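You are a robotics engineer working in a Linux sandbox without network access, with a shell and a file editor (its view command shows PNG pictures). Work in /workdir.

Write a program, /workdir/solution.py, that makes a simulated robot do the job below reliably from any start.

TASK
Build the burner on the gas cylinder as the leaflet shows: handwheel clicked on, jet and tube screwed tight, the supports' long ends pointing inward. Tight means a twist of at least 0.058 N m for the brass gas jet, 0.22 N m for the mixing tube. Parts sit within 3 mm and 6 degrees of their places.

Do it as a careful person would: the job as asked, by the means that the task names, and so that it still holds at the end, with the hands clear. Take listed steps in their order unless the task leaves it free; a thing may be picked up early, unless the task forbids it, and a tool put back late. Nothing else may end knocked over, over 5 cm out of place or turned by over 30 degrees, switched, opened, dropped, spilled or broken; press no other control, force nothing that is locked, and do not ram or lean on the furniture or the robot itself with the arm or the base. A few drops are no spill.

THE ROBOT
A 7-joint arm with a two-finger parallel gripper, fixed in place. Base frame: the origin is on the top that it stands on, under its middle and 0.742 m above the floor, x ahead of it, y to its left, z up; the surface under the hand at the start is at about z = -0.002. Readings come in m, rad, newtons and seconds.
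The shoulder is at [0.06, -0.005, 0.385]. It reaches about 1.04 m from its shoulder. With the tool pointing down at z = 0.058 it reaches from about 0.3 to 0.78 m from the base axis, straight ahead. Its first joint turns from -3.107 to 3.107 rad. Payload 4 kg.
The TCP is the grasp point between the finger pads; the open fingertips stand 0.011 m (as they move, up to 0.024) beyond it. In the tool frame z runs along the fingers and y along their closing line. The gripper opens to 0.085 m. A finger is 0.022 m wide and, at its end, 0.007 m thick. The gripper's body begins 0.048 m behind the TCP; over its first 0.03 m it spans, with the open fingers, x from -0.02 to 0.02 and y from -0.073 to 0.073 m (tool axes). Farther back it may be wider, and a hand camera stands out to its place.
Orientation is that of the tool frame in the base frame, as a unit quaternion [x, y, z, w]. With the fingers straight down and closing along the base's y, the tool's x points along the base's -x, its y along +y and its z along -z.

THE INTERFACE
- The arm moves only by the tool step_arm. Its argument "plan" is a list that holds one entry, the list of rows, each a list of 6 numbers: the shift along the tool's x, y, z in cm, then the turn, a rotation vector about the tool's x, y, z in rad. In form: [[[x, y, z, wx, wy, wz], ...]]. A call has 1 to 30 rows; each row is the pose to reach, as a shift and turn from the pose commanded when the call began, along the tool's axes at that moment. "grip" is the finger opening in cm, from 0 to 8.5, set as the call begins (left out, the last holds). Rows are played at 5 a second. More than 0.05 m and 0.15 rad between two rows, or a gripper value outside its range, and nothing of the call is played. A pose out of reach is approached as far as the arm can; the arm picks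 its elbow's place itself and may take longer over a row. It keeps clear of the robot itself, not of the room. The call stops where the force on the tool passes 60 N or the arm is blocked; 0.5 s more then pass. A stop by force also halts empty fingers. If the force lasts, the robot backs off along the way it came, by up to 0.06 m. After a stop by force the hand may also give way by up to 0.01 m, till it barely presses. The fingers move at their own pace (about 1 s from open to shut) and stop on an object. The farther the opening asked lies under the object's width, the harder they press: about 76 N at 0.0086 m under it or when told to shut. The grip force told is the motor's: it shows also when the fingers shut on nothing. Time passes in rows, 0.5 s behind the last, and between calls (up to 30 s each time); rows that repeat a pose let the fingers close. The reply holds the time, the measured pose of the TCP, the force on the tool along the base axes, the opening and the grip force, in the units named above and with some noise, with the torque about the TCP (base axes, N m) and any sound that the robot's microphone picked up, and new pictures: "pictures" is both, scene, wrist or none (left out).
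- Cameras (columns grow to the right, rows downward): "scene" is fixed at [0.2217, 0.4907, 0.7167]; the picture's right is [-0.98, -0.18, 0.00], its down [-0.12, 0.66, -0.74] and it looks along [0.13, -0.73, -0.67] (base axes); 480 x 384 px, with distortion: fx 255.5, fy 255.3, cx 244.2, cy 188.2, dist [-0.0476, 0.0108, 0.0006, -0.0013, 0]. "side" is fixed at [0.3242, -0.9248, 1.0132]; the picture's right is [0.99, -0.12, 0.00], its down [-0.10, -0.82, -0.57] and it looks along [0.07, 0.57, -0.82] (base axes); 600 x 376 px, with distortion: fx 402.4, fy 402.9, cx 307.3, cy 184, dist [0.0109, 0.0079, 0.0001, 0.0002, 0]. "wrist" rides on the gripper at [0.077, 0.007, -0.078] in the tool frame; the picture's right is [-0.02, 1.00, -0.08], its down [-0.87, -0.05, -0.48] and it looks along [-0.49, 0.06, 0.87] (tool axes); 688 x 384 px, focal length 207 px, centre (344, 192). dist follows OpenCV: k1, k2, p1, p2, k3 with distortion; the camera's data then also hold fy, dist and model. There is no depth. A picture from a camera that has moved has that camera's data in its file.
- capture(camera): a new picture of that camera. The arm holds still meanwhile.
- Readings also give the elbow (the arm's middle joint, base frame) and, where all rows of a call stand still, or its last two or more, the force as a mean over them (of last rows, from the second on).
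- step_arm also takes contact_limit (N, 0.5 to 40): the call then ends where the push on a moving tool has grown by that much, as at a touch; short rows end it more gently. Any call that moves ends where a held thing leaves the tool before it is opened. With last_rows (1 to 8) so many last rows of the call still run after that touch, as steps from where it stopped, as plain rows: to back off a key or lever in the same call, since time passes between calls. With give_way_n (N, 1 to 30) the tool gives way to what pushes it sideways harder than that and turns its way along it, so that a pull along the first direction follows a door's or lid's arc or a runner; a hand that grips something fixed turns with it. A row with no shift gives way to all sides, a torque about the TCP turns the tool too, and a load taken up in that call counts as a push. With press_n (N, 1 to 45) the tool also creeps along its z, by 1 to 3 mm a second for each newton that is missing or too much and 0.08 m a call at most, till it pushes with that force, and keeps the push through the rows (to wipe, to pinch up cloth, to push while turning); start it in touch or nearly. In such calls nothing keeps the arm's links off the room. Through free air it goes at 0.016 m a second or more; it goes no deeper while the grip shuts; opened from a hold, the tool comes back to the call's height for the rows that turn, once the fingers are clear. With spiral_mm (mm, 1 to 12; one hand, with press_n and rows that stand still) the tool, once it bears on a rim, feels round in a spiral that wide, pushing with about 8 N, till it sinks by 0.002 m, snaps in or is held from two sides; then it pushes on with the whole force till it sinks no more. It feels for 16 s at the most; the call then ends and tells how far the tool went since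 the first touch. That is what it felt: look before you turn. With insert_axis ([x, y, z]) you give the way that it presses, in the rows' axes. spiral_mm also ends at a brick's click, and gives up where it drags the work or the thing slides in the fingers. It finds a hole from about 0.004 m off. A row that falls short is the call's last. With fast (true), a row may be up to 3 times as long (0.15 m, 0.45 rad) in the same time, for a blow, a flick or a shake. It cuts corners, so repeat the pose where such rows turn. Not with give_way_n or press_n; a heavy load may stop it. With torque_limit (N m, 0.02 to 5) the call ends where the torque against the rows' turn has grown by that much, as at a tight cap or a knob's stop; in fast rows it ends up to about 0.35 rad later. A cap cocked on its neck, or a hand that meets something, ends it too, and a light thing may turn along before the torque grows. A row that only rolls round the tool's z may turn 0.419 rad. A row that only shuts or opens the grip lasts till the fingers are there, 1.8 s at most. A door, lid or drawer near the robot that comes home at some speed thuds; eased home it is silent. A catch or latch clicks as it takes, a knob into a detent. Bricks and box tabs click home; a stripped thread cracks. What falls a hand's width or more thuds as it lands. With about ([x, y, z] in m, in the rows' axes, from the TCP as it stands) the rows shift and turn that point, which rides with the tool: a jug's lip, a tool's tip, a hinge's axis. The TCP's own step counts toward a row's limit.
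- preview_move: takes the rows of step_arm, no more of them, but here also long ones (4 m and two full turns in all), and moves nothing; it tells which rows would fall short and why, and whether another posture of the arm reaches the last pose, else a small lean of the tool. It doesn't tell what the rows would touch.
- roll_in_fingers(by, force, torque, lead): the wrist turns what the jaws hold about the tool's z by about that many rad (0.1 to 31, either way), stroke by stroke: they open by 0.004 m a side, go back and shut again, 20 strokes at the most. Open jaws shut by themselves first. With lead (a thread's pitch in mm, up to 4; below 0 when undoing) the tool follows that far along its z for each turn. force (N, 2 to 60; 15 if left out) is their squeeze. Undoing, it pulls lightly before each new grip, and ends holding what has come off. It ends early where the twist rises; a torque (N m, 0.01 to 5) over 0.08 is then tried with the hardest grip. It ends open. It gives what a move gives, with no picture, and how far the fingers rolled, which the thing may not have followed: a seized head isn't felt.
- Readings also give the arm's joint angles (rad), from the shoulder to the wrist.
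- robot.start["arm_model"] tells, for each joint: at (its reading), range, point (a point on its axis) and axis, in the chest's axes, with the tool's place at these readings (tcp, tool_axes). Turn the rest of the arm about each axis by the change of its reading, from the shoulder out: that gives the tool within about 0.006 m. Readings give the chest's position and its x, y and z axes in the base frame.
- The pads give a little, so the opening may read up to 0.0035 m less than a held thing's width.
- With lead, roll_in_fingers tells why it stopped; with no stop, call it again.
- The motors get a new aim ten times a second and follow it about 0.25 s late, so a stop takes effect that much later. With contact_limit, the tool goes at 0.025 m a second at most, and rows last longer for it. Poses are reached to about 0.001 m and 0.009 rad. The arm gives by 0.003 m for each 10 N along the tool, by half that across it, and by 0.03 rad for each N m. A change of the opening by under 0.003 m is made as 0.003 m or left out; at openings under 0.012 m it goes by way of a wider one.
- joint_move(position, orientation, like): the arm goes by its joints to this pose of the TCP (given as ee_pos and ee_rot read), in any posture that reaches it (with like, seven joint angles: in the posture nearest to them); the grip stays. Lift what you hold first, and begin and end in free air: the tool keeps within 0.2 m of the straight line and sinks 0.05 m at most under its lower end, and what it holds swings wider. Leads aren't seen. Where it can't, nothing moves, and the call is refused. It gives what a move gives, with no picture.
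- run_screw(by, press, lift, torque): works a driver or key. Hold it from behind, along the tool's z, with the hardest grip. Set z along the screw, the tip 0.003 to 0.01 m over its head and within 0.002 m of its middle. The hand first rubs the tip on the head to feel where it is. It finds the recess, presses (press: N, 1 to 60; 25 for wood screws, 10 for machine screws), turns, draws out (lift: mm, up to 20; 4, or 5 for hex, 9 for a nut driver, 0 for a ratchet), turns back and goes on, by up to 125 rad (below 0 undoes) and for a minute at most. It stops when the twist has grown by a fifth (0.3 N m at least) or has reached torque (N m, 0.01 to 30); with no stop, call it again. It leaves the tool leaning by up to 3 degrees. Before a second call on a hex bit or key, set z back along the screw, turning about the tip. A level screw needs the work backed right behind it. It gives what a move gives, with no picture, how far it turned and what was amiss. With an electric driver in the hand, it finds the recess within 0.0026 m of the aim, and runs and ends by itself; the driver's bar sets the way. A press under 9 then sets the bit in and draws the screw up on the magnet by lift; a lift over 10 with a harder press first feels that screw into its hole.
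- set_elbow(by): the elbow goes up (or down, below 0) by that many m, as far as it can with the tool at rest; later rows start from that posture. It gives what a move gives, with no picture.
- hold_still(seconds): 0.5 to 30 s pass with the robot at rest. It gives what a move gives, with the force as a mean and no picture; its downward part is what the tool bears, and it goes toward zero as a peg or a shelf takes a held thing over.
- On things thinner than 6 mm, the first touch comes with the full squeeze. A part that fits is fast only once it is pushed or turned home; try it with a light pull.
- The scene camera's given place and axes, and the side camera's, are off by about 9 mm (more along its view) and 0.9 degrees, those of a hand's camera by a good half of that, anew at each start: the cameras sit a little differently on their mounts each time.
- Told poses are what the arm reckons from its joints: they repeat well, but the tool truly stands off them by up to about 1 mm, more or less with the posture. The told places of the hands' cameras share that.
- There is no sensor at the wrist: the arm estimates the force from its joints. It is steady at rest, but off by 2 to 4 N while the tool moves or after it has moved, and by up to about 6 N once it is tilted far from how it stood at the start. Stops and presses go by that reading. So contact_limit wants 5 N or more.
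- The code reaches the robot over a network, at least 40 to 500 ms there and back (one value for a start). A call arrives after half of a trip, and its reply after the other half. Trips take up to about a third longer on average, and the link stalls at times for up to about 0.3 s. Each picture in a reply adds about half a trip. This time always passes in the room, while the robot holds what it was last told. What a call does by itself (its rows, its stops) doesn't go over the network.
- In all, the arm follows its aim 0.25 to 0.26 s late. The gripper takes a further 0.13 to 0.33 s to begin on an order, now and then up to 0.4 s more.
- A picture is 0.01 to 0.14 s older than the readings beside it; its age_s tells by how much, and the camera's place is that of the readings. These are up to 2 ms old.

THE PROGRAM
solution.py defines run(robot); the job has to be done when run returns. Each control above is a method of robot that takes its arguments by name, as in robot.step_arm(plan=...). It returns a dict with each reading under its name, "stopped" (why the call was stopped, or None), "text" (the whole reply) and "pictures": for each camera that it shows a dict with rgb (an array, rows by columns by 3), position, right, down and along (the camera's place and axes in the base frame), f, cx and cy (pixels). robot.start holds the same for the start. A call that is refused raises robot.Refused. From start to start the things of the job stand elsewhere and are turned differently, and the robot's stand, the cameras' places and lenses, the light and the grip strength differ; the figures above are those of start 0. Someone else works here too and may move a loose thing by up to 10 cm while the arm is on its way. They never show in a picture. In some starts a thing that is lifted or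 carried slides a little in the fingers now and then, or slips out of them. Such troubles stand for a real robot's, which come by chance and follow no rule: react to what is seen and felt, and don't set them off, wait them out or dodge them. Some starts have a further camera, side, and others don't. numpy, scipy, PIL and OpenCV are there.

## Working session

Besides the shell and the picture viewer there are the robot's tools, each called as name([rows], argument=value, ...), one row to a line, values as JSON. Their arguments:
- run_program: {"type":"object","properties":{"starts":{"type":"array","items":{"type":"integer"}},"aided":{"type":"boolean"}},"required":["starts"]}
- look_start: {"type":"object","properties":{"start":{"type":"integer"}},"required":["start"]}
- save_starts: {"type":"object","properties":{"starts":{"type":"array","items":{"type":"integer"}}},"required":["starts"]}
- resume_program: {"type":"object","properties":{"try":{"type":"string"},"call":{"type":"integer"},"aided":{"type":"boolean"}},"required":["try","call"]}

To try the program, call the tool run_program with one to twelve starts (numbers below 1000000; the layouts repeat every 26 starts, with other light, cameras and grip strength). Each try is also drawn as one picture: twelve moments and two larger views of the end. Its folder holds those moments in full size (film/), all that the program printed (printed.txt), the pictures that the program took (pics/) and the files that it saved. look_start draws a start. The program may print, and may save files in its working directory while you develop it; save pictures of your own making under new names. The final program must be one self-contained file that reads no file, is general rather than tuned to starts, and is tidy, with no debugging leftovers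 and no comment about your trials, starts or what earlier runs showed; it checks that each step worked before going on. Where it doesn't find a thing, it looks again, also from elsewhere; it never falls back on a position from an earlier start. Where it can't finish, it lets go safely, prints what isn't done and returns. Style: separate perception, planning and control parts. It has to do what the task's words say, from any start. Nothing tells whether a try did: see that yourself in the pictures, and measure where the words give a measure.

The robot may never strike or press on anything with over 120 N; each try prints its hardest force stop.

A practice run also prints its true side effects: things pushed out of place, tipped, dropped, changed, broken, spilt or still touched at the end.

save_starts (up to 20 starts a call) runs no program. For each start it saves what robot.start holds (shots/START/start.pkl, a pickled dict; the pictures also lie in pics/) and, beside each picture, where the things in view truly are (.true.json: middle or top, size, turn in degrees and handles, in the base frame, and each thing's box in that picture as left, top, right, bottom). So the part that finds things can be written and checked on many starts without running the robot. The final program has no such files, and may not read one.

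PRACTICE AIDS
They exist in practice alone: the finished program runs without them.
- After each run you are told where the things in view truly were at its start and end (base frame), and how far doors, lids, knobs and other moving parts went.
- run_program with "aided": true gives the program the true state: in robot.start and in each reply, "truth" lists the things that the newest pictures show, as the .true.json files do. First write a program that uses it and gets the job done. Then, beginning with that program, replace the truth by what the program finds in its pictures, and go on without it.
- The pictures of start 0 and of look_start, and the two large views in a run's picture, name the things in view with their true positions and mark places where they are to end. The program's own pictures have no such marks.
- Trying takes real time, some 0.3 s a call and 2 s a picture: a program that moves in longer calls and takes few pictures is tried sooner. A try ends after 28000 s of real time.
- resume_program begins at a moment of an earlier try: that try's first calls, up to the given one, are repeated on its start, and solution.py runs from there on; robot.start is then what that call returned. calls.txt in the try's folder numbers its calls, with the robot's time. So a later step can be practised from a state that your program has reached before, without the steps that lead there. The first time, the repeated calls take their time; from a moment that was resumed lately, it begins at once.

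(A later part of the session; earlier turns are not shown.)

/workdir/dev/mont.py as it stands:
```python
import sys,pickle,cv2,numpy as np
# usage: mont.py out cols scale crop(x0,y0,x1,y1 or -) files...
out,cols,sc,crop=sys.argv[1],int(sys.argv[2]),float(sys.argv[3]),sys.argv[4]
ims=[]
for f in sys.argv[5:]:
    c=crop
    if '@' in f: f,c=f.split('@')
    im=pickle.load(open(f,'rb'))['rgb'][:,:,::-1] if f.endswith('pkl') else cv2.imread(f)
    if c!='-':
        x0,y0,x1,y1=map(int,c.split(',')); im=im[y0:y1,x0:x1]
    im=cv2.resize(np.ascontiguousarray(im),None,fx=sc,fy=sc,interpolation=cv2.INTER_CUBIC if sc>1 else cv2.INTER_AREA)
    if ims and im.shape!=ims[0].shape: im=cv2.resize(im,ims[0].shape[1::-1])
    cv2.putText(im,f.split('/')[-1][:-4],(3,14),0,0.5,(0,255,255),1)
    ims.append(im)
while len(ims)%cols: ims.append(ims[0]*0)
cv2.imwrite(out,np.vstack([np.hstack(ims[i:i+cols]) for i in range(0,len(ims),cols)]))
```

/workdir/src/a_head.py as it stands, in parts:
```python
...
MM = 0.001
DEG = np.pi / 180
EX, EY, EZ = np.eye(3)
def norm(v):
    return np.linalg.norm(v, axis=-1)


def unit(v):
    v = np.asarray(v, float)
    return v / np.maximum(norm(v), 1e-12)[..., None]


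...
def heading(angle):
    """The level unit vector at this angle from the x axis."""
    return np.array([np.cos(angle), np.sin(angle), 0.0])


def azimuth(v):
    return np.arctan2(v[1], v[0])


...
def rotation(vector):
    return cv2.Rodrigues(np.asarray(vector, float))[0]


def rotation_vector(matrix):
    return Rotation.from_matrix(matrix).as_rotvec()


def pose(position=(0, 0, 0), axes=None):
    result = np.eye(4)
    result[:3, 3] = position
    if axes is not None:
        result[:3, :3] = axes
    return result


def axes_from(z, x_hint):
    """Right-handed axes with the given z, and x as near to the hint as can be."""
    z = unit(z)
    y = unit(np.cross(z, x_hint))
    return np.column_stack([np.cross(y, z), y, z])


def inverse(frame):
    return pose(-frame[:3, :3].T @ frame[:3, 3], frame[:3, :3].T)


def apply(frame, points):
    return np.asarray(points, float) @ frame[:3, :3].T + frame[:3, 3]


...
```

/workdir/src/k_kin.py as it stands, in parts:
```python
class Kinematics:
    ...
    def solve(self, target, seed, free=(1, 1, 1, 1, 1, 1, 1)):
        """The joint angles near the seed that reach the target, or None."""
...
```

run_program(starts=[39,40,41,42,43,44,45,46,47,48,49,50], aided=true)

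```text
start 39: the program ran to its end; ended at 20 s after 15 calls; force stops 0; side effects: none; picture: runs/008_start39/film.png
truly, at the start (base frame, m): wind shield middle [0.291, 0.738, 0.01], turned -94.0 degrees; brass burner head middle [0.269, 0.591, 0.011], turned -136.0 degrees; black burner cap middle [0.516, 0.706, 0.005], turned 153.0 degrees; pan support middle [0.312, 0.133, 0.065], turned 53.0 degrees; pan support middle [0.264, 0.169, 0.065], turned 53.0 degrees; pan support middle [0.215, 0.205, 0.065], turned 53.0 degrees; red handwheel middle [0.536, 0.474, 0.025], turned -137.0 degrees; brass gas jet middle [0.105, 0.464, 0.004], turned -134.0 degrees; mixing tube middle [0.407, 0.332, 0.011], turned 1.0 degrees
truly, at the end (base frame, m): wind shield middle [0.291, 0.738, 0.01], turned -94.0 degrees; brass burner head middle [0.269, 0.591, 0.011], turned -136.0 degrees; black burner cap middle [0.516, 0.706, 0.005], turned 153.0 degrees; pan support middle [0.312, 0.133, 0.065], turned 53.0 degrees; pan support middle [0.264, 0.169, 0.065], turned 53.0 degrees; pan support middle [0.215, 0.205, 0.065], turned 53.0 degrees; red handwheel middle [0.536, 0.474, 0.025], turned -137.0 degrees; brass gas jet middle [0.105, 0.464, 0.004], turned -134.0 degrees; mixing tube middle [0.407, 0.332, 0.011], turned 1.0 degrees; parts board middle [0.487, 0.448, 0.01], turned 41.0 degrees; slotted block middle [0.27, 0.177, 0.017], turned 53.0 degrees
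REFUSED it found no way there; nothing moved

start 40: the program ran to its end; ended at 22 s after 15 calls; force stops 0; side effects: none; picture: runs/008_start40/film.png
truly, at the start (base frame, m): wind shield middle [0.405, 0.426, 0.008], turned 78.0 degrees; brass burner head middle [0.639, 0.359, 0.009], turned 21.0 degrees; black burner cap middle [0.478, 0.175, 0.003], turned -20.0 degrees; pan support middle [0.04, 0.252, 0.062], turned -15.0 degrees; pan support middle [0.055, 0.309, 0.062], turned -15.0 degrees; pan support middle [0.071, 0.366, 0.062], turned -15.0 degrees; red handwheel middle [0.445, 0.014, 0.023], turned 147.0 degrees; brass gas jet middle [0.303, 0.35, 0.002], turned 121.0 degrees; mixing tube middle [0.547, 0.016, 0.009], turned -29.0 degrees; parts board middle [0.4, 0.042, 0.008], turned -33.0 degrees
truly, at the end (base frame, m): wind shield middle [0.405, 0.426, 0.008], turned 78.0 degrees; brass burner head middle [0.639, 0.359, 0.009], turned 21.0 degrees; black burner cap middle [0.478, 0.175, 0.003], turned -20.0 degrees; pan support middle [0.04, 0.252, 0.062], turned -15.0 degrees; pan support middle [0.055, 0.309, 0.062], turned -15.0 degrees; pan support middle [0.071, 0.366, 0.062], turned -15.0 degrees; red handwheel middle [0.445, 0.014, 0.023], turned 147.0 degrees; brass gas jet middle [0.303, 0.35, 0.002], turned 121.0 degrees; mixing tube middle [0.547, 0.016, 0.009], turned -29.0 degrees; parts board middle [0.4, 0.042, 0.008], turned -33.0 degrees

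start 41: the program ran to its end; ended at 17 s after 15 calls; force stops 0; side effects: none; picture: runs/008_start41/film.png
truly, at the start (base frame, m): wind shield middle [0.701, -0.172, 0.004], turned -66.0 degrees; brass burner head middle [0.821, -0.538, 0.005], turned 121.0 degrees; black burner cap middle [0.796, -0.251, 0.0], turned 143.0 degrees; pan support middle [0.378, -0.032, 0.057], turned -68.0 degrees; pan support middle [0.431, -0.011, 0.057], turned -68.0 degrees; pan support middle [0.484, 0.01, 0.057], turned -68.0 degrees; red handwheel middle [0.555, -0.481, 0.018], turned 140.0 degrees; brass gas jet middle [0.721, -0.5, -0.002], turned 40.0 degrees; mixing tube middle [0.671, -0.353, 0.005], turned 9.0 degrees
truly, at the end (base frame, m): wind shield middle [0.701, -0.172, 0.004], turned -66.0 degrees; brass burner head middle [0.821, -0.538, 0.005], turned 121.0 degrees; black burner cap middle [0.796, -0.251, 0.0], turned 143.0 degrees; pan support middle [0.378, -0.032, 0.057], turned -68.0 degrees; pan support middle [0.431, -0.011, 0.057], turned -68.0 degrees; pan support middle [0.484, 0.01, 0.057], turned -68.0 degrees; red handwheel middle [0.555, -0.481, 0.018], turned 140.0 degrees; brass gas jet middle [0.721, -0.5, -0.002], turned 40.0 degrees; mixing tube middle [0.671, -0.353, 0.005], turned 9.0 degrees; parts board middle [0.516, -0.45, 0.004], turned -40.0 degrees; slotted block middle [0.435, -0.02, 0.011], turned -68.0 degrees

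start 42: the program ran to its end; ended at 20 s after 15 calls; force stops 0; side effects: none; picture: runs/008_start42/film.png
truly, at the start (base frame, m): wind shield middle [0.474, -0.256, 0.01], turned -13.0 degrees; brass burner head middle [0.461, -0.58, 0.011], turned -113.0 degrees; black burner cap middle [0.341, -0.743, 0.006], turned 24.0 degrees; pan support middle [0.192, -0.266, 0.063], turned -68.0 degrees; pan support middle [0.246, -0.244, 0.063], turned -68.0 degrees; pan support middle [0.3, -0.222, 0.063], turned -68.0 degrees; red handwheel middle [0.206, -0.692, 0.025], turned 114.0 degrees; brass gas jet middle [0.545, -0.572, 0.004], turned -36.0 degrees; mixing tube middle [0.429, -0.493, 0.011], turned -137.0 degrees
truly, at the end (base frame, m): wind shield middle [0.474, -0.256, 0.01], turned -13.0 degrees; brass burner head middle [0.461, -0.58, 0.011], turned -113.0 degrees; black burner cap middle [0.341, -0.743, 0.006], turned 24.0 degrees; pan support middle [0.192, -0.266, 0.063], turned -68.0 degrees; pan support middle [0.246, -0.244, 0.063], turned -68.0 degrees; pan support middle [0.3, -0.222, 0.063], turned -68.0 degrees; red handwheel middle [0.206, -0.692, 0.025], turned 114.0 degrees; brass gas jet middle [0.545, -0.572, 0.004], turned -36.0 degrees; mixing tube middle [0.429, -0.493, 0.011], turned -137.0 degrees; parts board middle [0.185, -0.646, 0.01], turned -66.0 degrees; slotted block middle [0.25, -0.253, 0.017], turned -68.0 degrees

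start 43: the program ran to its end; ended at 28 s after 15 calls; force stops 0; side effects: none; picture: runs/008_start43/film.png
truly, at the start (base frame, m): wind shield middle [0.596, 0.051, 0.003], turned 161.0 degrees; brass burner head middle [0.644, -0.156, 0.004], turned 166.0 degrees; black burner cap middle [0.619, 0.253, -0.001], turned -96.0 degrees; pan support middle [0.174, 0.231, 0.055], turned -31.0 degrees; pan support middle [0.203, 0.28, 0.055], turned -31.0 degrees; pan support middle [0.232, 0.328, 0.055], turned -31.0 degrees; red handwheel middle [0.473, -0.12, 0.017], turned 148.0 degrees; brass gas jet middle [0.238, 0.02, -0.002], turned 33.0 degrees; mixing tube middle [0.782, 0.023, 0.004], turned 94.0 degrees; leaflet middle [0.267, 0.53, 0.124], turned -36.0 degrees
truly, at the end (base frame, m): wind shield middle [0.596, 0.051, 0.003], turned 161.0 degrees; brass burner head middle [0.644, -0.156, 0.004], turned 166.0 degrees; black burner cap middle [0.619, 0.253, -0.001], turned -96.0 degrees; pan support middle [0.174, 0.231, 0.055], turned -31.0 degrees; pan support middle [0.203, 0.28, 0.055], turned -31.0 degrees; pan support middle [0.232, 0.328, 0.055], turned -31.0 degrees; red handwheel middle [0.473, -0.12, 0.017], turned 148.0 degrees; brass gas jet middle [0.238, 0.02, -0.002], turned 33.0 degrees; mixing tube middle [0.782, 0.023, 0.004], turned 94.0 degrees; parts board middle [0.43, -0.094, 0.003], turned -32.0 degrees

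start 44: the program ran to its end; ended at 23 s after 15 calls; force stops 0; side effects: none; picture: runs/008_start44/film.png
truly, at the start (base frame, m): wind shield middle [0.797, -0.355, 0.007], turned 82.0 degrees; brass burner head middle [0.547, -0.493, 0.008], turned -140.0 degrees; black burner cap middle [0.586, -0.188, 0.003], turned 151.0 degrees; pan support middle [0.245, 0.049, 0.06], turned -73.0 degrees; pan support middle [0.3, 0.066, 0.06], turned -73.0 degrees; pan support middle [0.355, 0.082, 0.06], turned -73.0 degrees; red handwheel middle [0.451, -0.515, 0.022], turned 136.0 degrees; brass gas jet middle [0.357, -0.117, 0.001], turned 80.0 degrees; mixing tube middle [0.247, -0.237, 0.008], turned 166.0 degrees; parts board middle [0.416, -0.478, 0.007], turned -46.0 degrees
truly, at the end (base frame, m): wind shield middle [0.797, -0.355, 0.007], turned 82.0 degrees; brass burner head middle [0.547, -0.493, 0.008], turned -140.0 degrees; black burner cap middle [0.586, -0.188, 0.003], turned 151.0 degrees; pan support middle [0.245, 0.049, 0.06], turned -73.0 degrees; pan support middle [0.3, 0.066, 0.06], turned -73.0 degrees; pan support middle [0.355, 0.082, 0.06], turned -73.0 degrees; red handwheel middle [0.451, -0.515, 0.022], turned 136.0 degrees; brass gas jet middle [0.357, -0.117, 0.001], turned 80.0 degrees; mixing tube middle [0.247, -0.237, 0.008], turned 166.0 degrees; parts board middle [0.416, -0.478, 0.007], turned -46.0 degrees

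start 45: the program ran to its end; ended at 21 s after 15 calls; force stops 0; side effects: none; picture: runs/008_start45/film.png
truly, at the start (base frame, m): wind shield middle [0.168, 0.727, 0.005], turned -114.0 degrees; brass burner head middle [0.375, 0.393, 0.006], turned 33.0 degrees; black burner cap middle [0.423, 0.772, 0.001], turned -62.0 degrees; pan support middle [0.005, 0.26, 0.056], turned 16.0 degrees; pan support middle [-0.01, 0.314, 0.056], turned 16.0 degrees; pan support middle [-0.026, 0.368, 0.057], turned 17.0 degrees; red handwheel middle [0.425, 0.596, 0.019], turned -122.0 degrees; brass gas jet middle [0.29, 0.458, -0.001], turned 154.0 degrees; mixing tube middle [0.315, 0.583, 0.006], turned -154.0 degrees; leaflet middle [-0.243, 0.556, 0.129], turned 48.0 degrees
truly, at the end (base frame, m): wind shield middle [0.168, 0.727, 0.005], turned -114.0 degrees; brass burner head middle [0.375, 0.393, 0.006], turned 33.0 degrees; black burner cap middle [0.423, 0.772, 0.001], turned -62.0 degrees; pan support middle [0.005, 0.26, 0.056], turned 16.0 degrees; pan support middle [-0.01, 0.314, 0.056], turned 16.0 degrees; pan support middle [-0.026, 0.368, 0.057], turned 17.0 degrees; red handwheel middle [0.425, 0.596, 0.019], turned -122.0 degrees; brass gas jet middle [0.29, 0.458, -0.001], turned 154.0 degrees; mixing tube middle [0.315, 0.583, 0.006], turned -154.0 degrees; parts board middle [0.409, 0.547, 0.005], turned 53.0 degrees
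REFUSED it found no way there; nothing moved

start 46: the program ran to its end; ended at 23 s after 15 calls; force stops 0; side effects: none; picture: runs/008_start46/film.png
truly, at the start (base frame, m): wind shield middle [0.779, -0.409, 0.01], turned -136.0 degrees; brass burner head middle [0.676, 0.013, 0.011], turned -128.0 degrees; black burner cap middle [0.904, -0.243, 0.006], turned 55.0 degrees; pan support middle [0.292, -0.02, 0.063], turned -13.0 degrees; pan support middle [0.305, 0.036, 0.062], turned -13.0 degrees; pan support middle [0.317, 0.091, 0.062], turned -13.0 degrees; red handwheel middle [0.55, -0.313, 0.025], turned 140.0 degrees; brass gas jet middle [0.784, -0.06, 0.005], turned 80.0 degrees; mixing tube middle [0.607, -0.151, 0.011], turned 98.0 degrees
truly, at the end (base frame, m): wind shield middle [0.779, -0.409, 0.01], turned -136.0 degrees; brass burner head middle [0.676, 0.013, 0.011], turned -128.0 degrees; black burner cap middle [0.904, -0.243, 0.006], turned 55.0 degrees; pan support middle [0.292, -0.02, 0.063], turned -13.0 degrees; pan support middle [0.305, 0.036, 0.062], turned -13.0 degrees; pan support middle [0.317, 0.091, 0.062], turned -13.0 degrees; red handwheel middle [0.55, -0.313, 0.025], turned 140.0 degrees; brass gas jet middle [0.784, -0.06, 0.005], turned 80.0 degrees; mixing tube middle [0.607, -0.151, 0.011], turned 98.0 degrees; parts board middle [0.511, -0.28, 0.01], turned -40.0 degrees

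start 47: the program ran to its end; ended at 24 s after 15 calls; force stops 0; side effects: none; picture: runs/008_start47/film.png
truly, at the start (base frame, m): wind shield middle [0.677, -0.036, 0.007], turned -105.0 degrees; brass burner head middle [0.473, -0.216, 0.008], turned -128.0 degrees; black burner cap middle [0.515, 0.098, 0.003], turned 72.0 degrees; pan support middle [0.184, 0.379, 0.059], turned -90.0 degrees; pan support middle [0.241, 0.379, 0.059], turned -90.0 degrees; pan support middle [0.298, 0.379, 0.059], turned -90.0 degrees; red handwheel middle [0.487, -0.084, 0.021], turned 155.0 degrees; brass gas jet middle [0.187, 0.233, 0.001], turned -103.0 degrees; mixing tube middle [0.546, -0.259, 0.008], turned -4.0 degrees; parts board middle [0.442, -0.065, 0.007], turned -25.0 degrees
truly, at the end (base frame, m): wind shield middle [0.677, -0.036, 0.007], turned -105.0 degrees; brass burner head middle [0.473, -0.216, 0.008], turned -128.0 degrees; black burner cap middle [0.515, 0.098, 0.003], turned 72.0 degrees; pan support middle [0.184, 0.379, 0.059], turned -90.0 degrees; pan support middle [0.241, 0.379, 0.059], turned -90.0 degrees; pan support middle [0.298, 0.379, 0.059], turned -90.0 degrees; red handwheel middle [0.487, -0.084, 0.021], turned 155.0 degrees; brass gas jet middle [0.187, 0.233, 0.001], turned -103.0 degrees; mixing tube middle [0.546, -0.259, 0.008], turned -4.0 degrees; parts board middle [0.442, -0.065, 0.007], turned -25.0 degrees

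start 48: the program ran to its end; ended at 28 s after 15 calls; force stops 0; side effects: none; picture: runs/008_start48/film.png
truly, at the start (base frame, m): wind shield middle [0.15, -0.29, 0.003], turned 131.0 degrees; brass burner head middle [0.167, 0.074, 0.004], turned -99.0 degrees; black burner cap middle [0.352, -0.193, -0.001], turned 66.0 degrees; pan support middle [0.589, -0.583, 0.058], turned 57.0 degrees; pan support middle [0.539, -0.55, 0.058], turned 57.0 degrees; pan support middle [0.489, -0.517, 0.058], turned 57.0 degrees; red handwheel middle [0.417, -0.052, 0.018], turned -59.0 degrees; brass gas jet middle [0.465, 0.028, -0.003], turned -164.0 degrees; mixing tube middle [0.413, 0.049, 0.004], turned 27.0 degrees; parts board middle [0.445, -0.095, 0.003], turned 121.0 degrees
truly, at the end (base frame, m): wind shield middle [0.15, -0.29, 0.003], turned 131.0 degrees; brass burner head middle [0.167, 0.074, 0.004], turned -99.0 degrees; black burner cap middle [0.352, -0.193, -0.001], turned 66.0 degrees; pan support middle [0.589, -0.583, 0.058], turned 57.0 degrees; pan support middle [0.539, -0.55, 0.058], turned 57.0 degrees; pan support middle [0.489, -0.517, 0.058], turned 57.0 degrees; red handwheel middle [0.417, -0.052, 0.018], turned -59.0 degrees; brass gas jet middle [0.465, 0.028, -0.003], turned -164.0 degrees; mixing tube middle [0.413, 0.049, 0.004], turned 27.0 degrees; parts board middle [0.445, -0.095, 0.003], turned 121.0 degrees

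start 49: the program ran to its end; ended at 21 s after 15 calls; force stops 0; side effects: none; picture: runs/008_start49/film.png
truly, at the start (base frame, m): wind shield middle [0.553, -0.426, 0.004], turned -66.0 degrees; brass burner head middle [0.27, -0.73, 0.005], turned -65.0 degrees; black burner cap middle [0.58, -0.584, 0.0], turned -62.0 degrees; pan support middle [0.207, -0.164, 0.058], turned -67.0 degrees; pan support middle [0.261, -0.141, 0.058], turned -67.0 degrees; pan support middle [0.314, -0.117, 0.058], turned -67.0 degrees; red handwheel middle [0.399, -0.628, 0.019], turned 94.0 degrees; brass gas jet middle [0.115, -0.334, -0.002], turned -14.0 degrees; mixing tube middle [0.165, -0.489, 0.005], turned 69.0 degrees; leaflet middle [0.512, -0.054, 0.128], turned -95.0 degrees
truly, at the end (base frame, m): wind shield middle [0.553, -0.426, 0.004], turned -66.0 degrees; brass burner head middle [0.27, -0.73, 0.005], turned -65.0 degrees; black burner cap middle [0.58, -0.584, 0.0], turned -62.0 degrees; pan support middle [0.207, -0.164, 0.058], turned -67.0 degrees; pan support middle [0.261, -0.141, 0.058], turned -67.0 degrees; pan support middle [0.314, -0.117, 0.058], turned -67.0 degrees; red handwheel middle [0.399, -0.628, 0.019], turned 94.0 degrees; brass gas jet middle [0.115, -0.334, -0.002], turned -14.0 degrees; mixing tube middle [0.165, -0.489, 0.005], turned 69.0 degrees; parts board middle [0.388, -0.576, 0.004], turned -83.0 degrees; slotted block middle [0.265, -0.15, 0.011], turned -67.0 degrees

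start 50: the program ran to its end; ended at 22 s after 15 calls; force stops 0; side effects: none; picture: runs/008_start50/film.png
truly, at the start (base frame, m): wind shield middle [0.566, -0.437, 0.011], turned -173.0 degrees; brass burner head middle [0.764, -0.469, 0.012], turned -47.0 degrees; black burner cap middle [0.655, -0.29, 0.007], turned -154.0 degrees; pan support middle [0.318, -0.165, 0.065], turned -52.0 degrees; pan support middle [0.364, -0.129, 0.065], turned -52.0 degrees; pan support middle [0.411, -0.093, 0.065], turned -52.0 degrees; red handwheel middle [0.458, -0.576, 0.026], turned 140.0 degrees; brass gas jet middle [0.716, -0.529, 0.005], turned -10.0 degrees; mixing tube middle [0.363, -0.506, 0.024], turned -62.0 degrees
truly, at the end (base frame, m): wind shield middle [0.566, -0.437, 0.011], turned -173.0 degrees; brass burner head middle [0.764, -0.469, 0.012], turned -47.0 degrees; black burner cap middle [0.655, -0.29, 0.007], turned -154.0 degrees; pan support middle [0.318, -0.165, 0.065], turned -52.0 degrees; pan support middle [0.364, -0.129, 0.065], turned -52.0 degrees; pan support middle [0.411, -0.093, 0.065], turned -52.0 degrees; red handwheel middle [0.458, -0.576, 0.026], turned 140.0 degrees; brass gas jet middle [0.716, -0.529, 0.005], turned -10.0 degrees; mixing tube middle [0.363, -0.506, 0.024], turned -62.0 degrees; parts board middle [0.418, -0.544, 0.011], turned -40.0 degrees; slotted block middle [0.371, -0.137, 0.018], turned -52.0 degrees
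```

```bash
cd /workdir; python3 dev/mont.py dev/v.png 4 0.7 - runs/007_start28/00[0-3]*.pkl runs/007_start{27,32,34,36,37,38}/005*.pkl runs/008_start{39,40,42,43,44,45,46,47,48,49}/005*.pkl
```

```text
(no output)
```

View /workdir/dev/v.png

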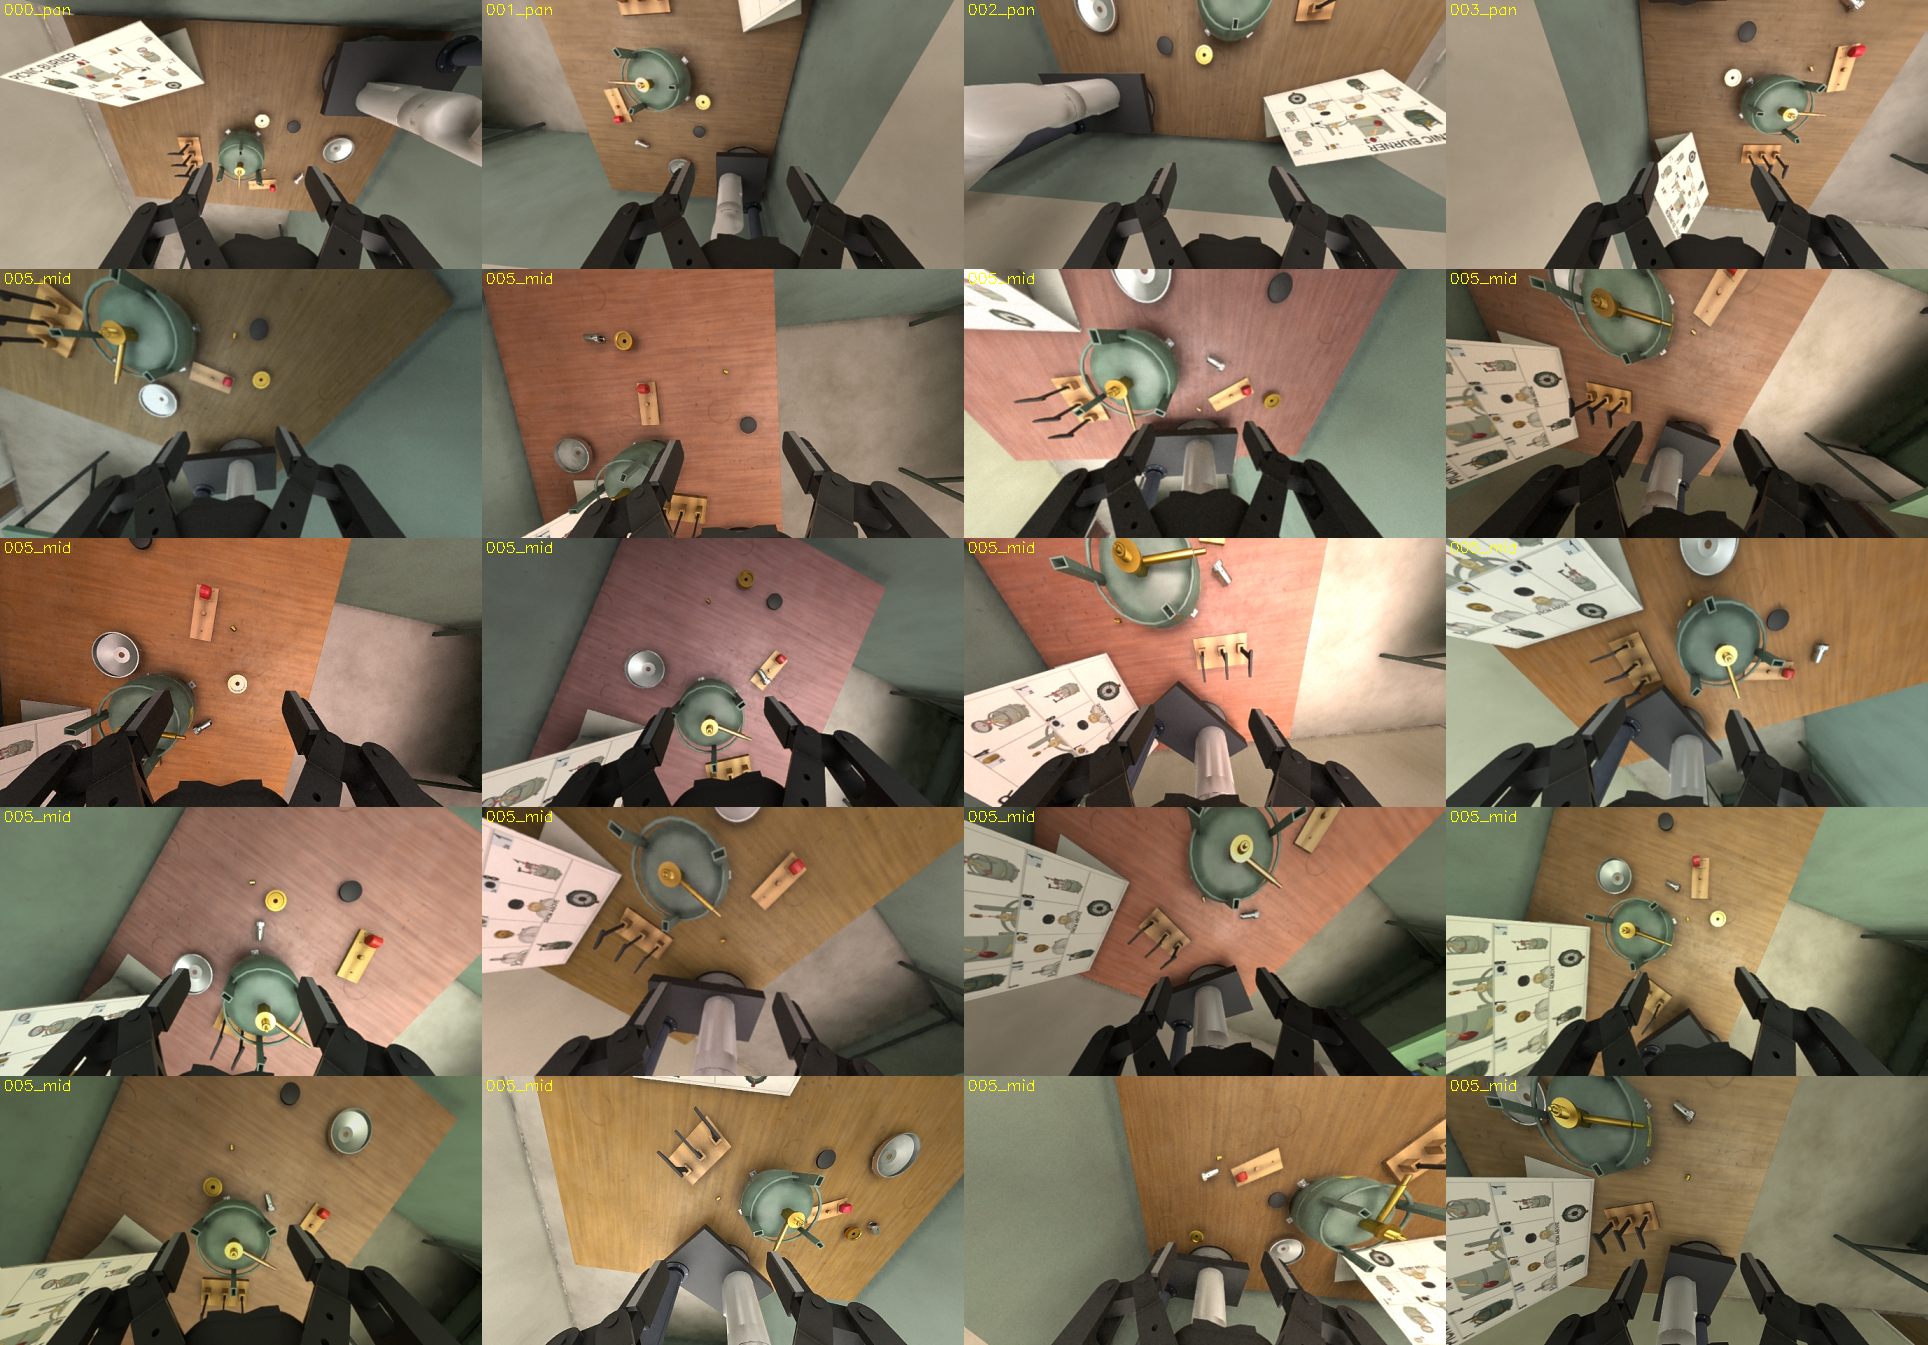

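```bash
cd /workdir; cat > src/b_solids.py <<'E'


SKIN = 0.2 * MM  # solids are this much smaller for sight tests, so that they don't hide their own edges


def inset(polygon, by):
    """A counter-clockwise polygon with its sides moved inward."""
    sides = unit(np.roll(polygon, -1, axis=0) - polygon)
    inward = np.column_stack([-sides[:, 1], sides[:, 0]])
    before = np.roll(inward, 1, axis=0)
    return polygon + by * (inward + before) / (1 + np.sum(inward * before, axis=1))[:, None]


def line_samples(start, end, spacing):
    """Points along a line, short of its ends, with the line's direction."""
    count = max(1, int(round(norm(end - start) / spacing)))
    share = (np.arange(count) + 1) / (count + 1)
    return start + share[:, None] * (end - start), np.tile(unit(end - start), (count, 1))


class Turned:
    """A solid of revolution about z. The profile is (radius, height) in mm, counter-clockwise."""

    def __init__(self, profile, place=None, smooth=()):
        self.profile = np.array(profile, float) * MM
        self.place = np.eye(4) if place is None else place
        self.smooth = smooth
        self.core = inset(self.profile, SKIN)
        self.core[self.profile[:, 0] == 0, 0] = 0

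    def edges(self, eye, spacing):
        """The rims, and the lines along which the walls turn away from the eye."""
        for k, (radius, height) in enumerate(self.profile):
            if radius > 0 and k not in self.smooth:
                angles = np.linspace(0, 2 * np.pi, max(8, int(2 * np.pi * radius / spacing)), endpoint=False)
                cos, sin = np.cos(angles), np.sin(angles)
                yield (np.column_stack([radius * cos, radius * sin, height + 0 * cos]),
                       np.column_stack([-sin, cos, 0 * cos]))
        for (r0, z0), (r1, z1) in zip(self.profile, np.roll(self.profile, -1, axis=0)):
            if z1 - z0 < SKIN:
                continue
            cosine = (r0 + (r1 - r0) / (z1 - z0) * (eye[2] - z0)) / max(norm(eye[:2]), 1e-9)
            for side in (1, -1) if abs(cosine) < 1 else ():
                outward = heading(azimuth(eye) + side * np.arccos(cosine))
                yield line_samples(r0 * outward + z0 * EZ, r1 * outward + z1 * EZ, spacing)

    def hides(self, points, eye):
        """Which of the lines from the points to the eye pass through the solid."""
        (r0, z0), (dr, dz) = self.core.T, (np.roll(self.core, -1, axis=0) - self.core).T
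        start, way = points[:, None, :], (eye - points)[:, None, :]
        level, slope = dz * r0 + dr * (start[..., 2] - z0), dr * way[..., 2]
        a = dz ** 2 * np.sum(way[..., :2] ** 2, -1) - slope ** 2
        b = dz ** 2 * np.sum(start[..., :2] * way[..., :2], -1) - level * slope
        c = dz ** 2 * np.sum(start[..., :2] ** 2, -1) - level ** 2
        root = np.sqrt(np.maximum(b * b - a * c, 0))
        hidden = np.zeros(len(points), bool)
        for side in (1, -1):
            share = (side * root - b) / np.where(np.abs(a) < 1e-30, 1e-30, a)
            hit = start + share[..., None] * way
            r, z = norm(hit[..., :2]) - r0, hit[..., 2] - z0
            along = (r * dr + z * dz) / (dr ** 2 + dz ** 2)
            on_wall = (np.abs(r * dz - z * dr) < 1e-6 * np.hypot(dr, dz)) & (along >= 0) & (along <= 1)
            hidden |= np.any(on_wall & (share > 0) & (share < 1), axis=1)
        return hidden


class Prism:
    """A convex outline in x and y (mm, counter-clockwise), drawn out between two heights."""

    def __init__(self, outline, bottom, top, place=None, plain=()):
        self.outline = np.array(outline, float) * MM
        self.heights = bottom * MM, top * MM
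        self.place = np.eye(4) if place is None else place
        self.plain = plain
        sides = unit(np.roll(self.outline, -1, axis=0) - self.outline)
        self.normals = np.vstack([np.column_stack([sides[:, 1], -sides[:, 0], 0 * sides[:, 0]]), EZ, -EZ])
        self.offsets = np.r_[np.sum(self.normals[:-2, :2] * self.outline, axis=1), top * MM, -bottom * MM]

    def edges(self, eye, spacing):
        for k, (a, b) in enumerate(zip(self.outline, np.roll(self.outline, -1, axis=0))):
            yield line_samples(np.r_[a, self.heights[0]], np.r_[a, self.heights[1]], spacing)
            for height in () if k in self.plain else self.heights:
                yield line_samples(np.r_[a, height], np.r_[b, height], spacing)

    def hides(self, points, eye):
        room = self.offsets - SKIN - points @ self.normals.T
        rate = (eye - points) @ self.normals.T
        share = room / np.where(np.abs(rate) < 1e-12, 1e-12, rate)
        return np.where(rate < 0, share, 0).max(axis=1) < np.where(rate >= 0, share, 1).min(axis=1)


class Mouth:
    """The outline (mm) of an opening in a level face."""

    def __init__(self, outline, height, place=None):
        self.corners = np.array([(x, y, height) for x, y in outline]) * MM
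        self.place = np.eye(4) if place is None else place

    def edges(self, eye, spacing):
        return [line_samples(a, b, spacing) for a, b in zip(self.corners, np.roll(self.corners, -1, axis=0))]

    def hides(self, points, eye):
        return np.zeros(len(points), bool)


class Shape:
    """A rigid thing made of solids, which knows the edges that it shows to an eye."""

    def __init__(self, *solids):
        self.solids = solids

    def hides(self, points, eye):
        hidden = np.zeros(len(points), bool)
        for solid in self.solids:
            local = inverse(solid.place)
            hidden |= solid.hides(apply(local, points), apply(local, eye))
        return hidden

    def edges(self, eye, spacing):
        """Points on the visible edges, and the edges' directions there."""
        points, directions = [], []
        for solid in self.solids:
            for p, d in solid.edges(apply(inverse(solid.place), eye), spacing):
                points.append(apply(solid.place, p))
                directions.append(d @ solid.place[:3, :3].T)
        points, directions = np.vstack(points), np.vstack(directions)
        shown = ~self.hides(points, eye)
        return points[shown], directions[shown]


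def rectangle(x0, x1, y0, y1):
    return [(x0, y0), (x1, y0), (x1, y1), (x0, y1)]
E
cat > dev/meas.py <<'E'
"dev tool: fit shape parameters and the camera correction to saved views"
import pickle,glob,sys
exec(open('/workdir/src/a_head.py').read()); exec(open('/workdir/src/b_solids.py').read())
np.set_printoptions(precision=3,suppress=True,linewidth=200)
class V:
    corr=np.eye(4)
    def __init__(s,f):
        w=pickle.load(open(f,'rb')); s.w=w; s.name=f.split('/')[-1][:-4]
        s.told=pose(w['position'],Rotation.from_matrix(np.array([w['right'],w['down'],w['along']]).T).as_matrix())
        s.f=w['f']; s.c=np.array([w['cx'],w['cy']])-0.5; s.im=w['rgb'].astype(np.float32); s.gap=w['gap'] if w['gap'] is not None else 0.085
        g=cv2.GaussianBlur(s.im.max(2),(0,0),1)<42
        g[:190]=0
        l,n=ndimage.label(g); m=np.isin(l,[k for k in np.unique(l[-1]) if k])
        for poly in ([(218,208),(246,208),(248,250),(215,305),(165,285)],[(386,200),(415,200),(470,262),(420,290),(386,245)]):
            m=cv2.fillPoly(m.astype(np.uint8),[np.array(poly)],1)
        s.mask=cv2.dilate(m,np.ones((9,9)))>0
    @property
    def cam(s): return s.told@V.corr
    def proj(s,P,cam=None):
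        c=apply(inverse(s.cam if cam is None else cam),P); return c[...,:2]/c[...,2:]*s.f+s.c
    def ray(s,uv):
        return s.cam[:3,3],unit(s.cam[:3,:3]@np.r_[(np.array(uv)-s.c)/s.f,1])
    def onz(s,uv,z):
        o,d=s.ray(uv); return o+d*(z-o[2])/d[2]
def tri(rs):
    A=0;b=0
    for o,d in rs:
        M=np.eye(3)-np.outer(d,d);A=A+M;b=b+M@o
    return np.linalg.solve(A,b)
def search(v,uv,n,w):
    o=np.arange(-w-1,w+1.01,0.25); t=np.c_[-n[:,1],n[:,0]]
    prof=0
    for k in (-1,0,1):
        xy=(uv[:,None]+o[None,:,None]*n[:,None]+k*t[:,None]).astype(np.float32)
        prof=prof+cv2.remap(v.im,xy[...,0],xy[...,1],cv2.INTER_CUBIC)/3
    g=norm(ndimage.gaussian_filter1d(prof,2,axis=1,order=1))*4
    pk=(g[:,1:-1]>=g[:,:-2])&(g[:,1:-1]>g[:,2:])&(np.abs(o[1:-1])<=w)
    sc=pk*g[:,1:-1]/(g[:,1:-1]+25)*np.exp(-0.5*(o[1:-1]/(0.7*w))**2)
    i=sc.argmax(1)+1; r=np.arange(len(i)); a,b,c=g[r,i-1],g[r,i],g[r,i+1]
    d=o[i]+0.25*np.clip(0.5*(a-c)/(a-2*b+c-1e-9),-.5,.5)
    return d,np.where(sc.max(1)>0,b*b/(b*b+12**2),0)
def raw(solids,eye,sp):
    return [(apply(s.place,p),d@s.place[:3,:3].T) for s in solids for p,d in s.edges(apply(inverse(s.place),eye),sp)]
def fit(build,par,free,views,wins=(4,3,2,2,1.5,1.5,1.2,1.2),cam=False,sp=0.002,usemask=True,quiet=False):
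    "build(par,view)->(Shape,pose)"
    par=dict(par)
    for w in wins:
        Js=[];rs=[];ws=[];per=[]
        for v in views:
            sh,T=build(par,v); eye=apply(inverse(T),v.cam[:3,3])
            e0=raw(sh.solids,eye,sp); P=np.vstack([e[0] for e in e0]); D=np.vstack([e[1] for e in e0])
            ok=~sh.hides(P,eye); W=apply(T,P); uv=v.proj(W); tt=v.proj(W+D@T[:3,:3].T*1e-3)-uv
            ok&=(uv[:,0]>4)&(uv[:,0]<683)&(uv[:,1]>4)&(uv[:,1]<379)&(norm(tt)>0.25*v.f*1e-3/norm(W-v.cam[:3,3]))
            if usemask: ok&=~v.mask[np.clip(uv[:,1].astype(int),0,383),np.clip(uv[:,0].astype(int),0,687)]
            if hasattr(build,'keep'): ok&=build.keep(par,P)
            v.pts=uv[ok]
            if ok.sum()<3: continue
            tt=unit(tt[ok]); n=np.c_[tt[:,1],-tt[:,0]]; uv=uv[ok]
            d,wt=search(v,uv,n,w); J=[]
            for k in free:
                for h in (1e-4,-1e-4):
                    q=dict(par); q[k]+=h; s2,T2=build(q,v); e2=np.vstack([e[0] for e in raw(s2.solids,eye,sp)])
                    if len(e2)==len(P): break
                J.append(np.sum((v.proj(apply(T2,e2[ok]))-uv)*n,1)/h)
            for k in range(6 if cam else 0):
                e=np.eye(6)[k]*1e-4
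                J.append(np.sum((v.proj(W[ok],v.cam@pose(e[:3]*MM,rotation(e[3:]*DEG)))-uv)*n,1)/1e-4)
            Js.append(np.array(J).T); rs.append(d); ws.append(wt); per.append(np.sqrt(np.sum(wt*d*d)/wt.sum()))
        J=np.vstack(Js); r=np.concatenate(rs); w0=np.concatenate(ws); x=np.zeros(J.shape[1])
        for it in range(8):
            wt=w0/(1+((r-J@x)/(w*(0.6 if it<2 else 0.25)))**2)**2
            x=np.linalg.solve(J.T@(J*wt[:,None])+np.eye(len(x))*0.3,J.T@(wt*r))
        for k,dx in zip(free,x): par[k]+=dx
        if cam: V.corr=V.corr@pose(x[-6:-3]*MM,rotation(x[-3:]*DEG))
    if not quiet:
        print({k:round(float(par[k]),2) for k in free},'rms',np.array(per).round(2))
        if cam: print('cam',V.corr[:3,3]/MM,rotation_vector(V.corr[:3,:3])/DEG)
    return par
def show(views,size=(480,400),cols=4,out='/workdir/dev/v.png',pad=8):
    ims=[]
    for v in views:
        if not len(v.pts): continue
        lo,hi=v.pts.min(0)-pad,v.pts.max(0)+pad; z=min(size/(hi-lo)); c=(lo+hi)/2
        M=np.array([[z,0,size[0]/2-z*c[0]],[0,z,size[1]/2-z*c[1]]])
        im=cv2.warpAffine(v.w['rgb'][:,:,::-1],M,size,flags=cv2.INTER_CUBIC); im=(255*(im/255.)**0.75).astype(np.uint8)
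        for p in v.pts@M[:,:2].T+M[:,2]: cv2.circle(im,tuple(np.round(p).astype(int)),1,(255,0,255),-1)
        cv2.putText(im,v.name,(3,14),0,0.5,(0,255,255),1); ims.append(im)
    while len(ims)%cols: ims.append(ims[0]*0)
    cv2.imwrite(out,np.vstack([np.hstack(ims[i:i+cols]) for i in range(0,len(ims),cols)]))
def load(run,pat): return [V(f) for f in sorted(glob.glob(f'/workdir/runs/{run}/{pat}.pkl'))]
E
cat > dev/m1.py <<'E'
from meas import *
a,b,c=load('006_start0','02[016]_valve')
F=tri([a.ray((318.75,146.9)),b.ray((324.4,231.9)),c.ray((318.75,226.3))]);print(F)
for P in (tri([a.ray((175,111.9)),b.ray((226.9,193.1)),c.ray((396.9,165.6))]),tri([a.ray((440.6,86.9)),b.ray((401.9,170.6))]),tri([a.ray((331.9,214.4)),c.ray((221.9,186.9))]),tri([a.ray((234.4,183.1)),c.ray((307.5,117.5))])):
    print(P,norm((P-F)[:2]),azimuth(P-F)/DEG)
E
cd dev; python3 m1.py
```

```text
[ 0.381 -0.216  0.175]
[ 0.302 -0.178  0.184] 0.08772370486858178 154.36711785864276
[ 0.45  -0.164  0.192] 0.08671431961041796 37.07480687320347
[ 0.388 -0.31   0.181] 0.09359562266554726 -85.80733239230007
[ 0.287 -0.284  0.151] 0.11598419945517464 -144.38221314844193
```

```bash
cd /workdir/dev; cat > m1.py <<'E'
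from meas import *
from scipy.optimize import least_squares
vs=load('006_start0','*_valve')+load('005_start0','00[0-9]*')
sift=cv2.SIFT_create(contrastThreshold=0.02)
for v in vs:
    g=cv2.cvtColor(v.w['rgb'],cv2.COLOR_RGB2GRAY); k,d=sift.detectAndCompute(g,(~v.mask).astype(np.uint8)); v.k=np.array([p.pt for p in k])-0.25; v.d=d
bf=cv2.BFMatcher(); M=[]
for a,b in itertools.combinations(vs,2):
    if norm(a.cam[:3,3]-b.cam[:3,3])<0.03: continue
    m=[(x.queryIdx,x.trainIdx) for x,y in bf.knnMatch(a.d,b.d,k=2) if x.distance<0.7*y.distance]
    if len(m)>3:
        m=np.array(m); M.append((a,b,unit(np.c_[(a.k[m[:,0]]-a.c)/a.f,np.ones(len(m))]),unit(np.c_[(b.k[m[:,1]]-b.c)/b.f,np.ones(len(m))])))
def res(x):
    V.corr=pose(x[:3]*MM,rotation(x[3:]*DEG)); r=[]
    for a,b,p,q in M:
        t=unit(b.cam[:3,3]-a.cam[:3,3]); r.append(np.sum(unit(np.cross(t,p@a.cam[:3,:3].T))*(q@b.cam[:3,:3].T),1)*a.f)
    return np.concatenate(r)
x=np.zeros(6)
for fs in (3,1,0.4): x=least_squares(res,x,loss='cauchy',f_scale=fs).x
r=res(x); print(x,len(r),np.median(abs(r)))
def build(p,v):
    S=[Turned([(0,-p['ft']),(p['fr'],-p['ft']),(p['fr'],0),(p['br'],0),(p['br'],p['bh']),(p['sr'],p['bh']),(p['sr'],p['sh']),(0,p['sh'])]),
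       Turned([(0,14),(p['r1'],14),(p['r1'],p['l1']),(p['r2'],p['l1']),(p['r2'],p['l2']-3.5),(p['r2']*0.72,p['l2']-1),(0,p['l2'])],pose(EZ*p['sz']*MM,axes_from(EX,EZ)),smooth=(1,4,5))]
    for a in (60,180,-60):
        pl=pose(heading(a*DEG)*p['pr']*MM,rotation(EZ*a*DEG))
        S+=[Prism(rectangle(-p['pa'],p['pa'],-p['pb'],p['pb']),-28,p['ph'],pl),Mouth(rectangle(-p['ma'],p['ma'],-p['mb'],p['mb']),p['ph'],pl)]
    return Shape(*S),pose(np.array([p['x'],p['y'],p['z']])*MM,rotation(EZ*p['yaw']*DEG))
build.keep=lambda p,P: ~((abs(P[:,2]+0.028)<1e-6))
a,b,c=load('006_start0','02[016]_valve')
F=tri([a.ray((318.75,146.9)),b.ray((324.4,231.9)),c.ray((318.75,226.3))]);print(F)
for P in (tri([a.ray((175,111.9)),b.ray((226.9,193.1)),c.ray((396.9,165.6))]),tri([a.ray((440.6,86.9)),b.ray((401.9,170.6))]),tri([a.ray((331.9,214.4)),c.ray((221.9,186.9))]),tri([a.ray((234.4,183.1)),c.ray((307.5,117.5))])):
    print((P-F)[2],norm((P-F)[:2]),azimuth(P-F)/DEG)
p=dict(x=F[0]/MM,y=F[1]/MM,z=F[2]/MM,yaw=-145,ft=5,fr=20,br=7.3,bh=19,sr=3,sh=28,r1=5,l1=100,r2=3.5,l2=116,sz=-23,pr=90,pa=10,pb=6.5,ph=11,ma=8,mb=4.5)
p=fit(build,p,['x','y','z','yaw','fr','pr','ph','sz'],vs,wins=(4,3,3,2),sp=0.003)
p=fit(build,p,list(p),vs,wins=(3,2,1.5,1.5,1.2,1.2),cam=True,sp=0.003)
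np.save('corr0.npy',V.corr); pickle.dump(p,open('cyl0.pkl','wb'))
show([vs[i] for i in (2,6)],size=(900,700),cols=2)
E
time python3 m1.py
```

```text
[ 1.738  4.259 -2.877 -0.11   0.039 -0.129] 7329 9.346924893364198
[ 0.383 -0.216  0.182]
0.008891794121415941 0.08622111348544166 154.4425093338773
0.00856645843244322 0.0859707757516098 34.39478142592962
0.009979282793158711 0.08523227462292404 -85.40228482908613
-0.01830290855542563 0.10814092106322798 -146.06067157538092
{'x': 383.17, 'y': -216.29, 'z': 182.05, 'yaw': -145.27, 'fr': 18.54, 'pr': 87.01, 'ph': 9.92, 'sz': -20.07} rms [0.88 0.85 0.78 0.78 0.79 0.82 0.68 0.65 0.53 0.7  0.96 0.55 0.6  0.72 0.69 0.73 0.83 0.85 0.7  0.86 0.78 0.81 0.78 0.84]
{'x': 383.13, 'y': -216.28, 'z': 182.64, 'yaw': -145.24, 'ft': -0.0, 'fr': 18.43, 'br': 7.51, 'bh': 18.53, 'sr': 2.95, 'sh': 27.32, 'r1': 5.4, 'l1': 98.03, 'r2': 3.68, 'l2': 115.6, 'sz': -21.02, 'pr': 85.51, 'pa': 9.02, 'pb': 6.19, 'ph': 9.85, 'ma': 9.05, 'mb': 4.15} rms [0.36 0.34 0.34 0.36 0.41 0.32 0.45 0.34 0.35 0.43 0.47 0.31 0.35 0.34 0.4  0.34 0.34 0.34 0.37 0.37 0.37 0.39 0.39 0.43]
cam [ 1.551  5.168 -2.163] [ 0.137  0.063 -0.122]
real	0m15.064s
user	0m18.286s
sys	0m0.351s
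```

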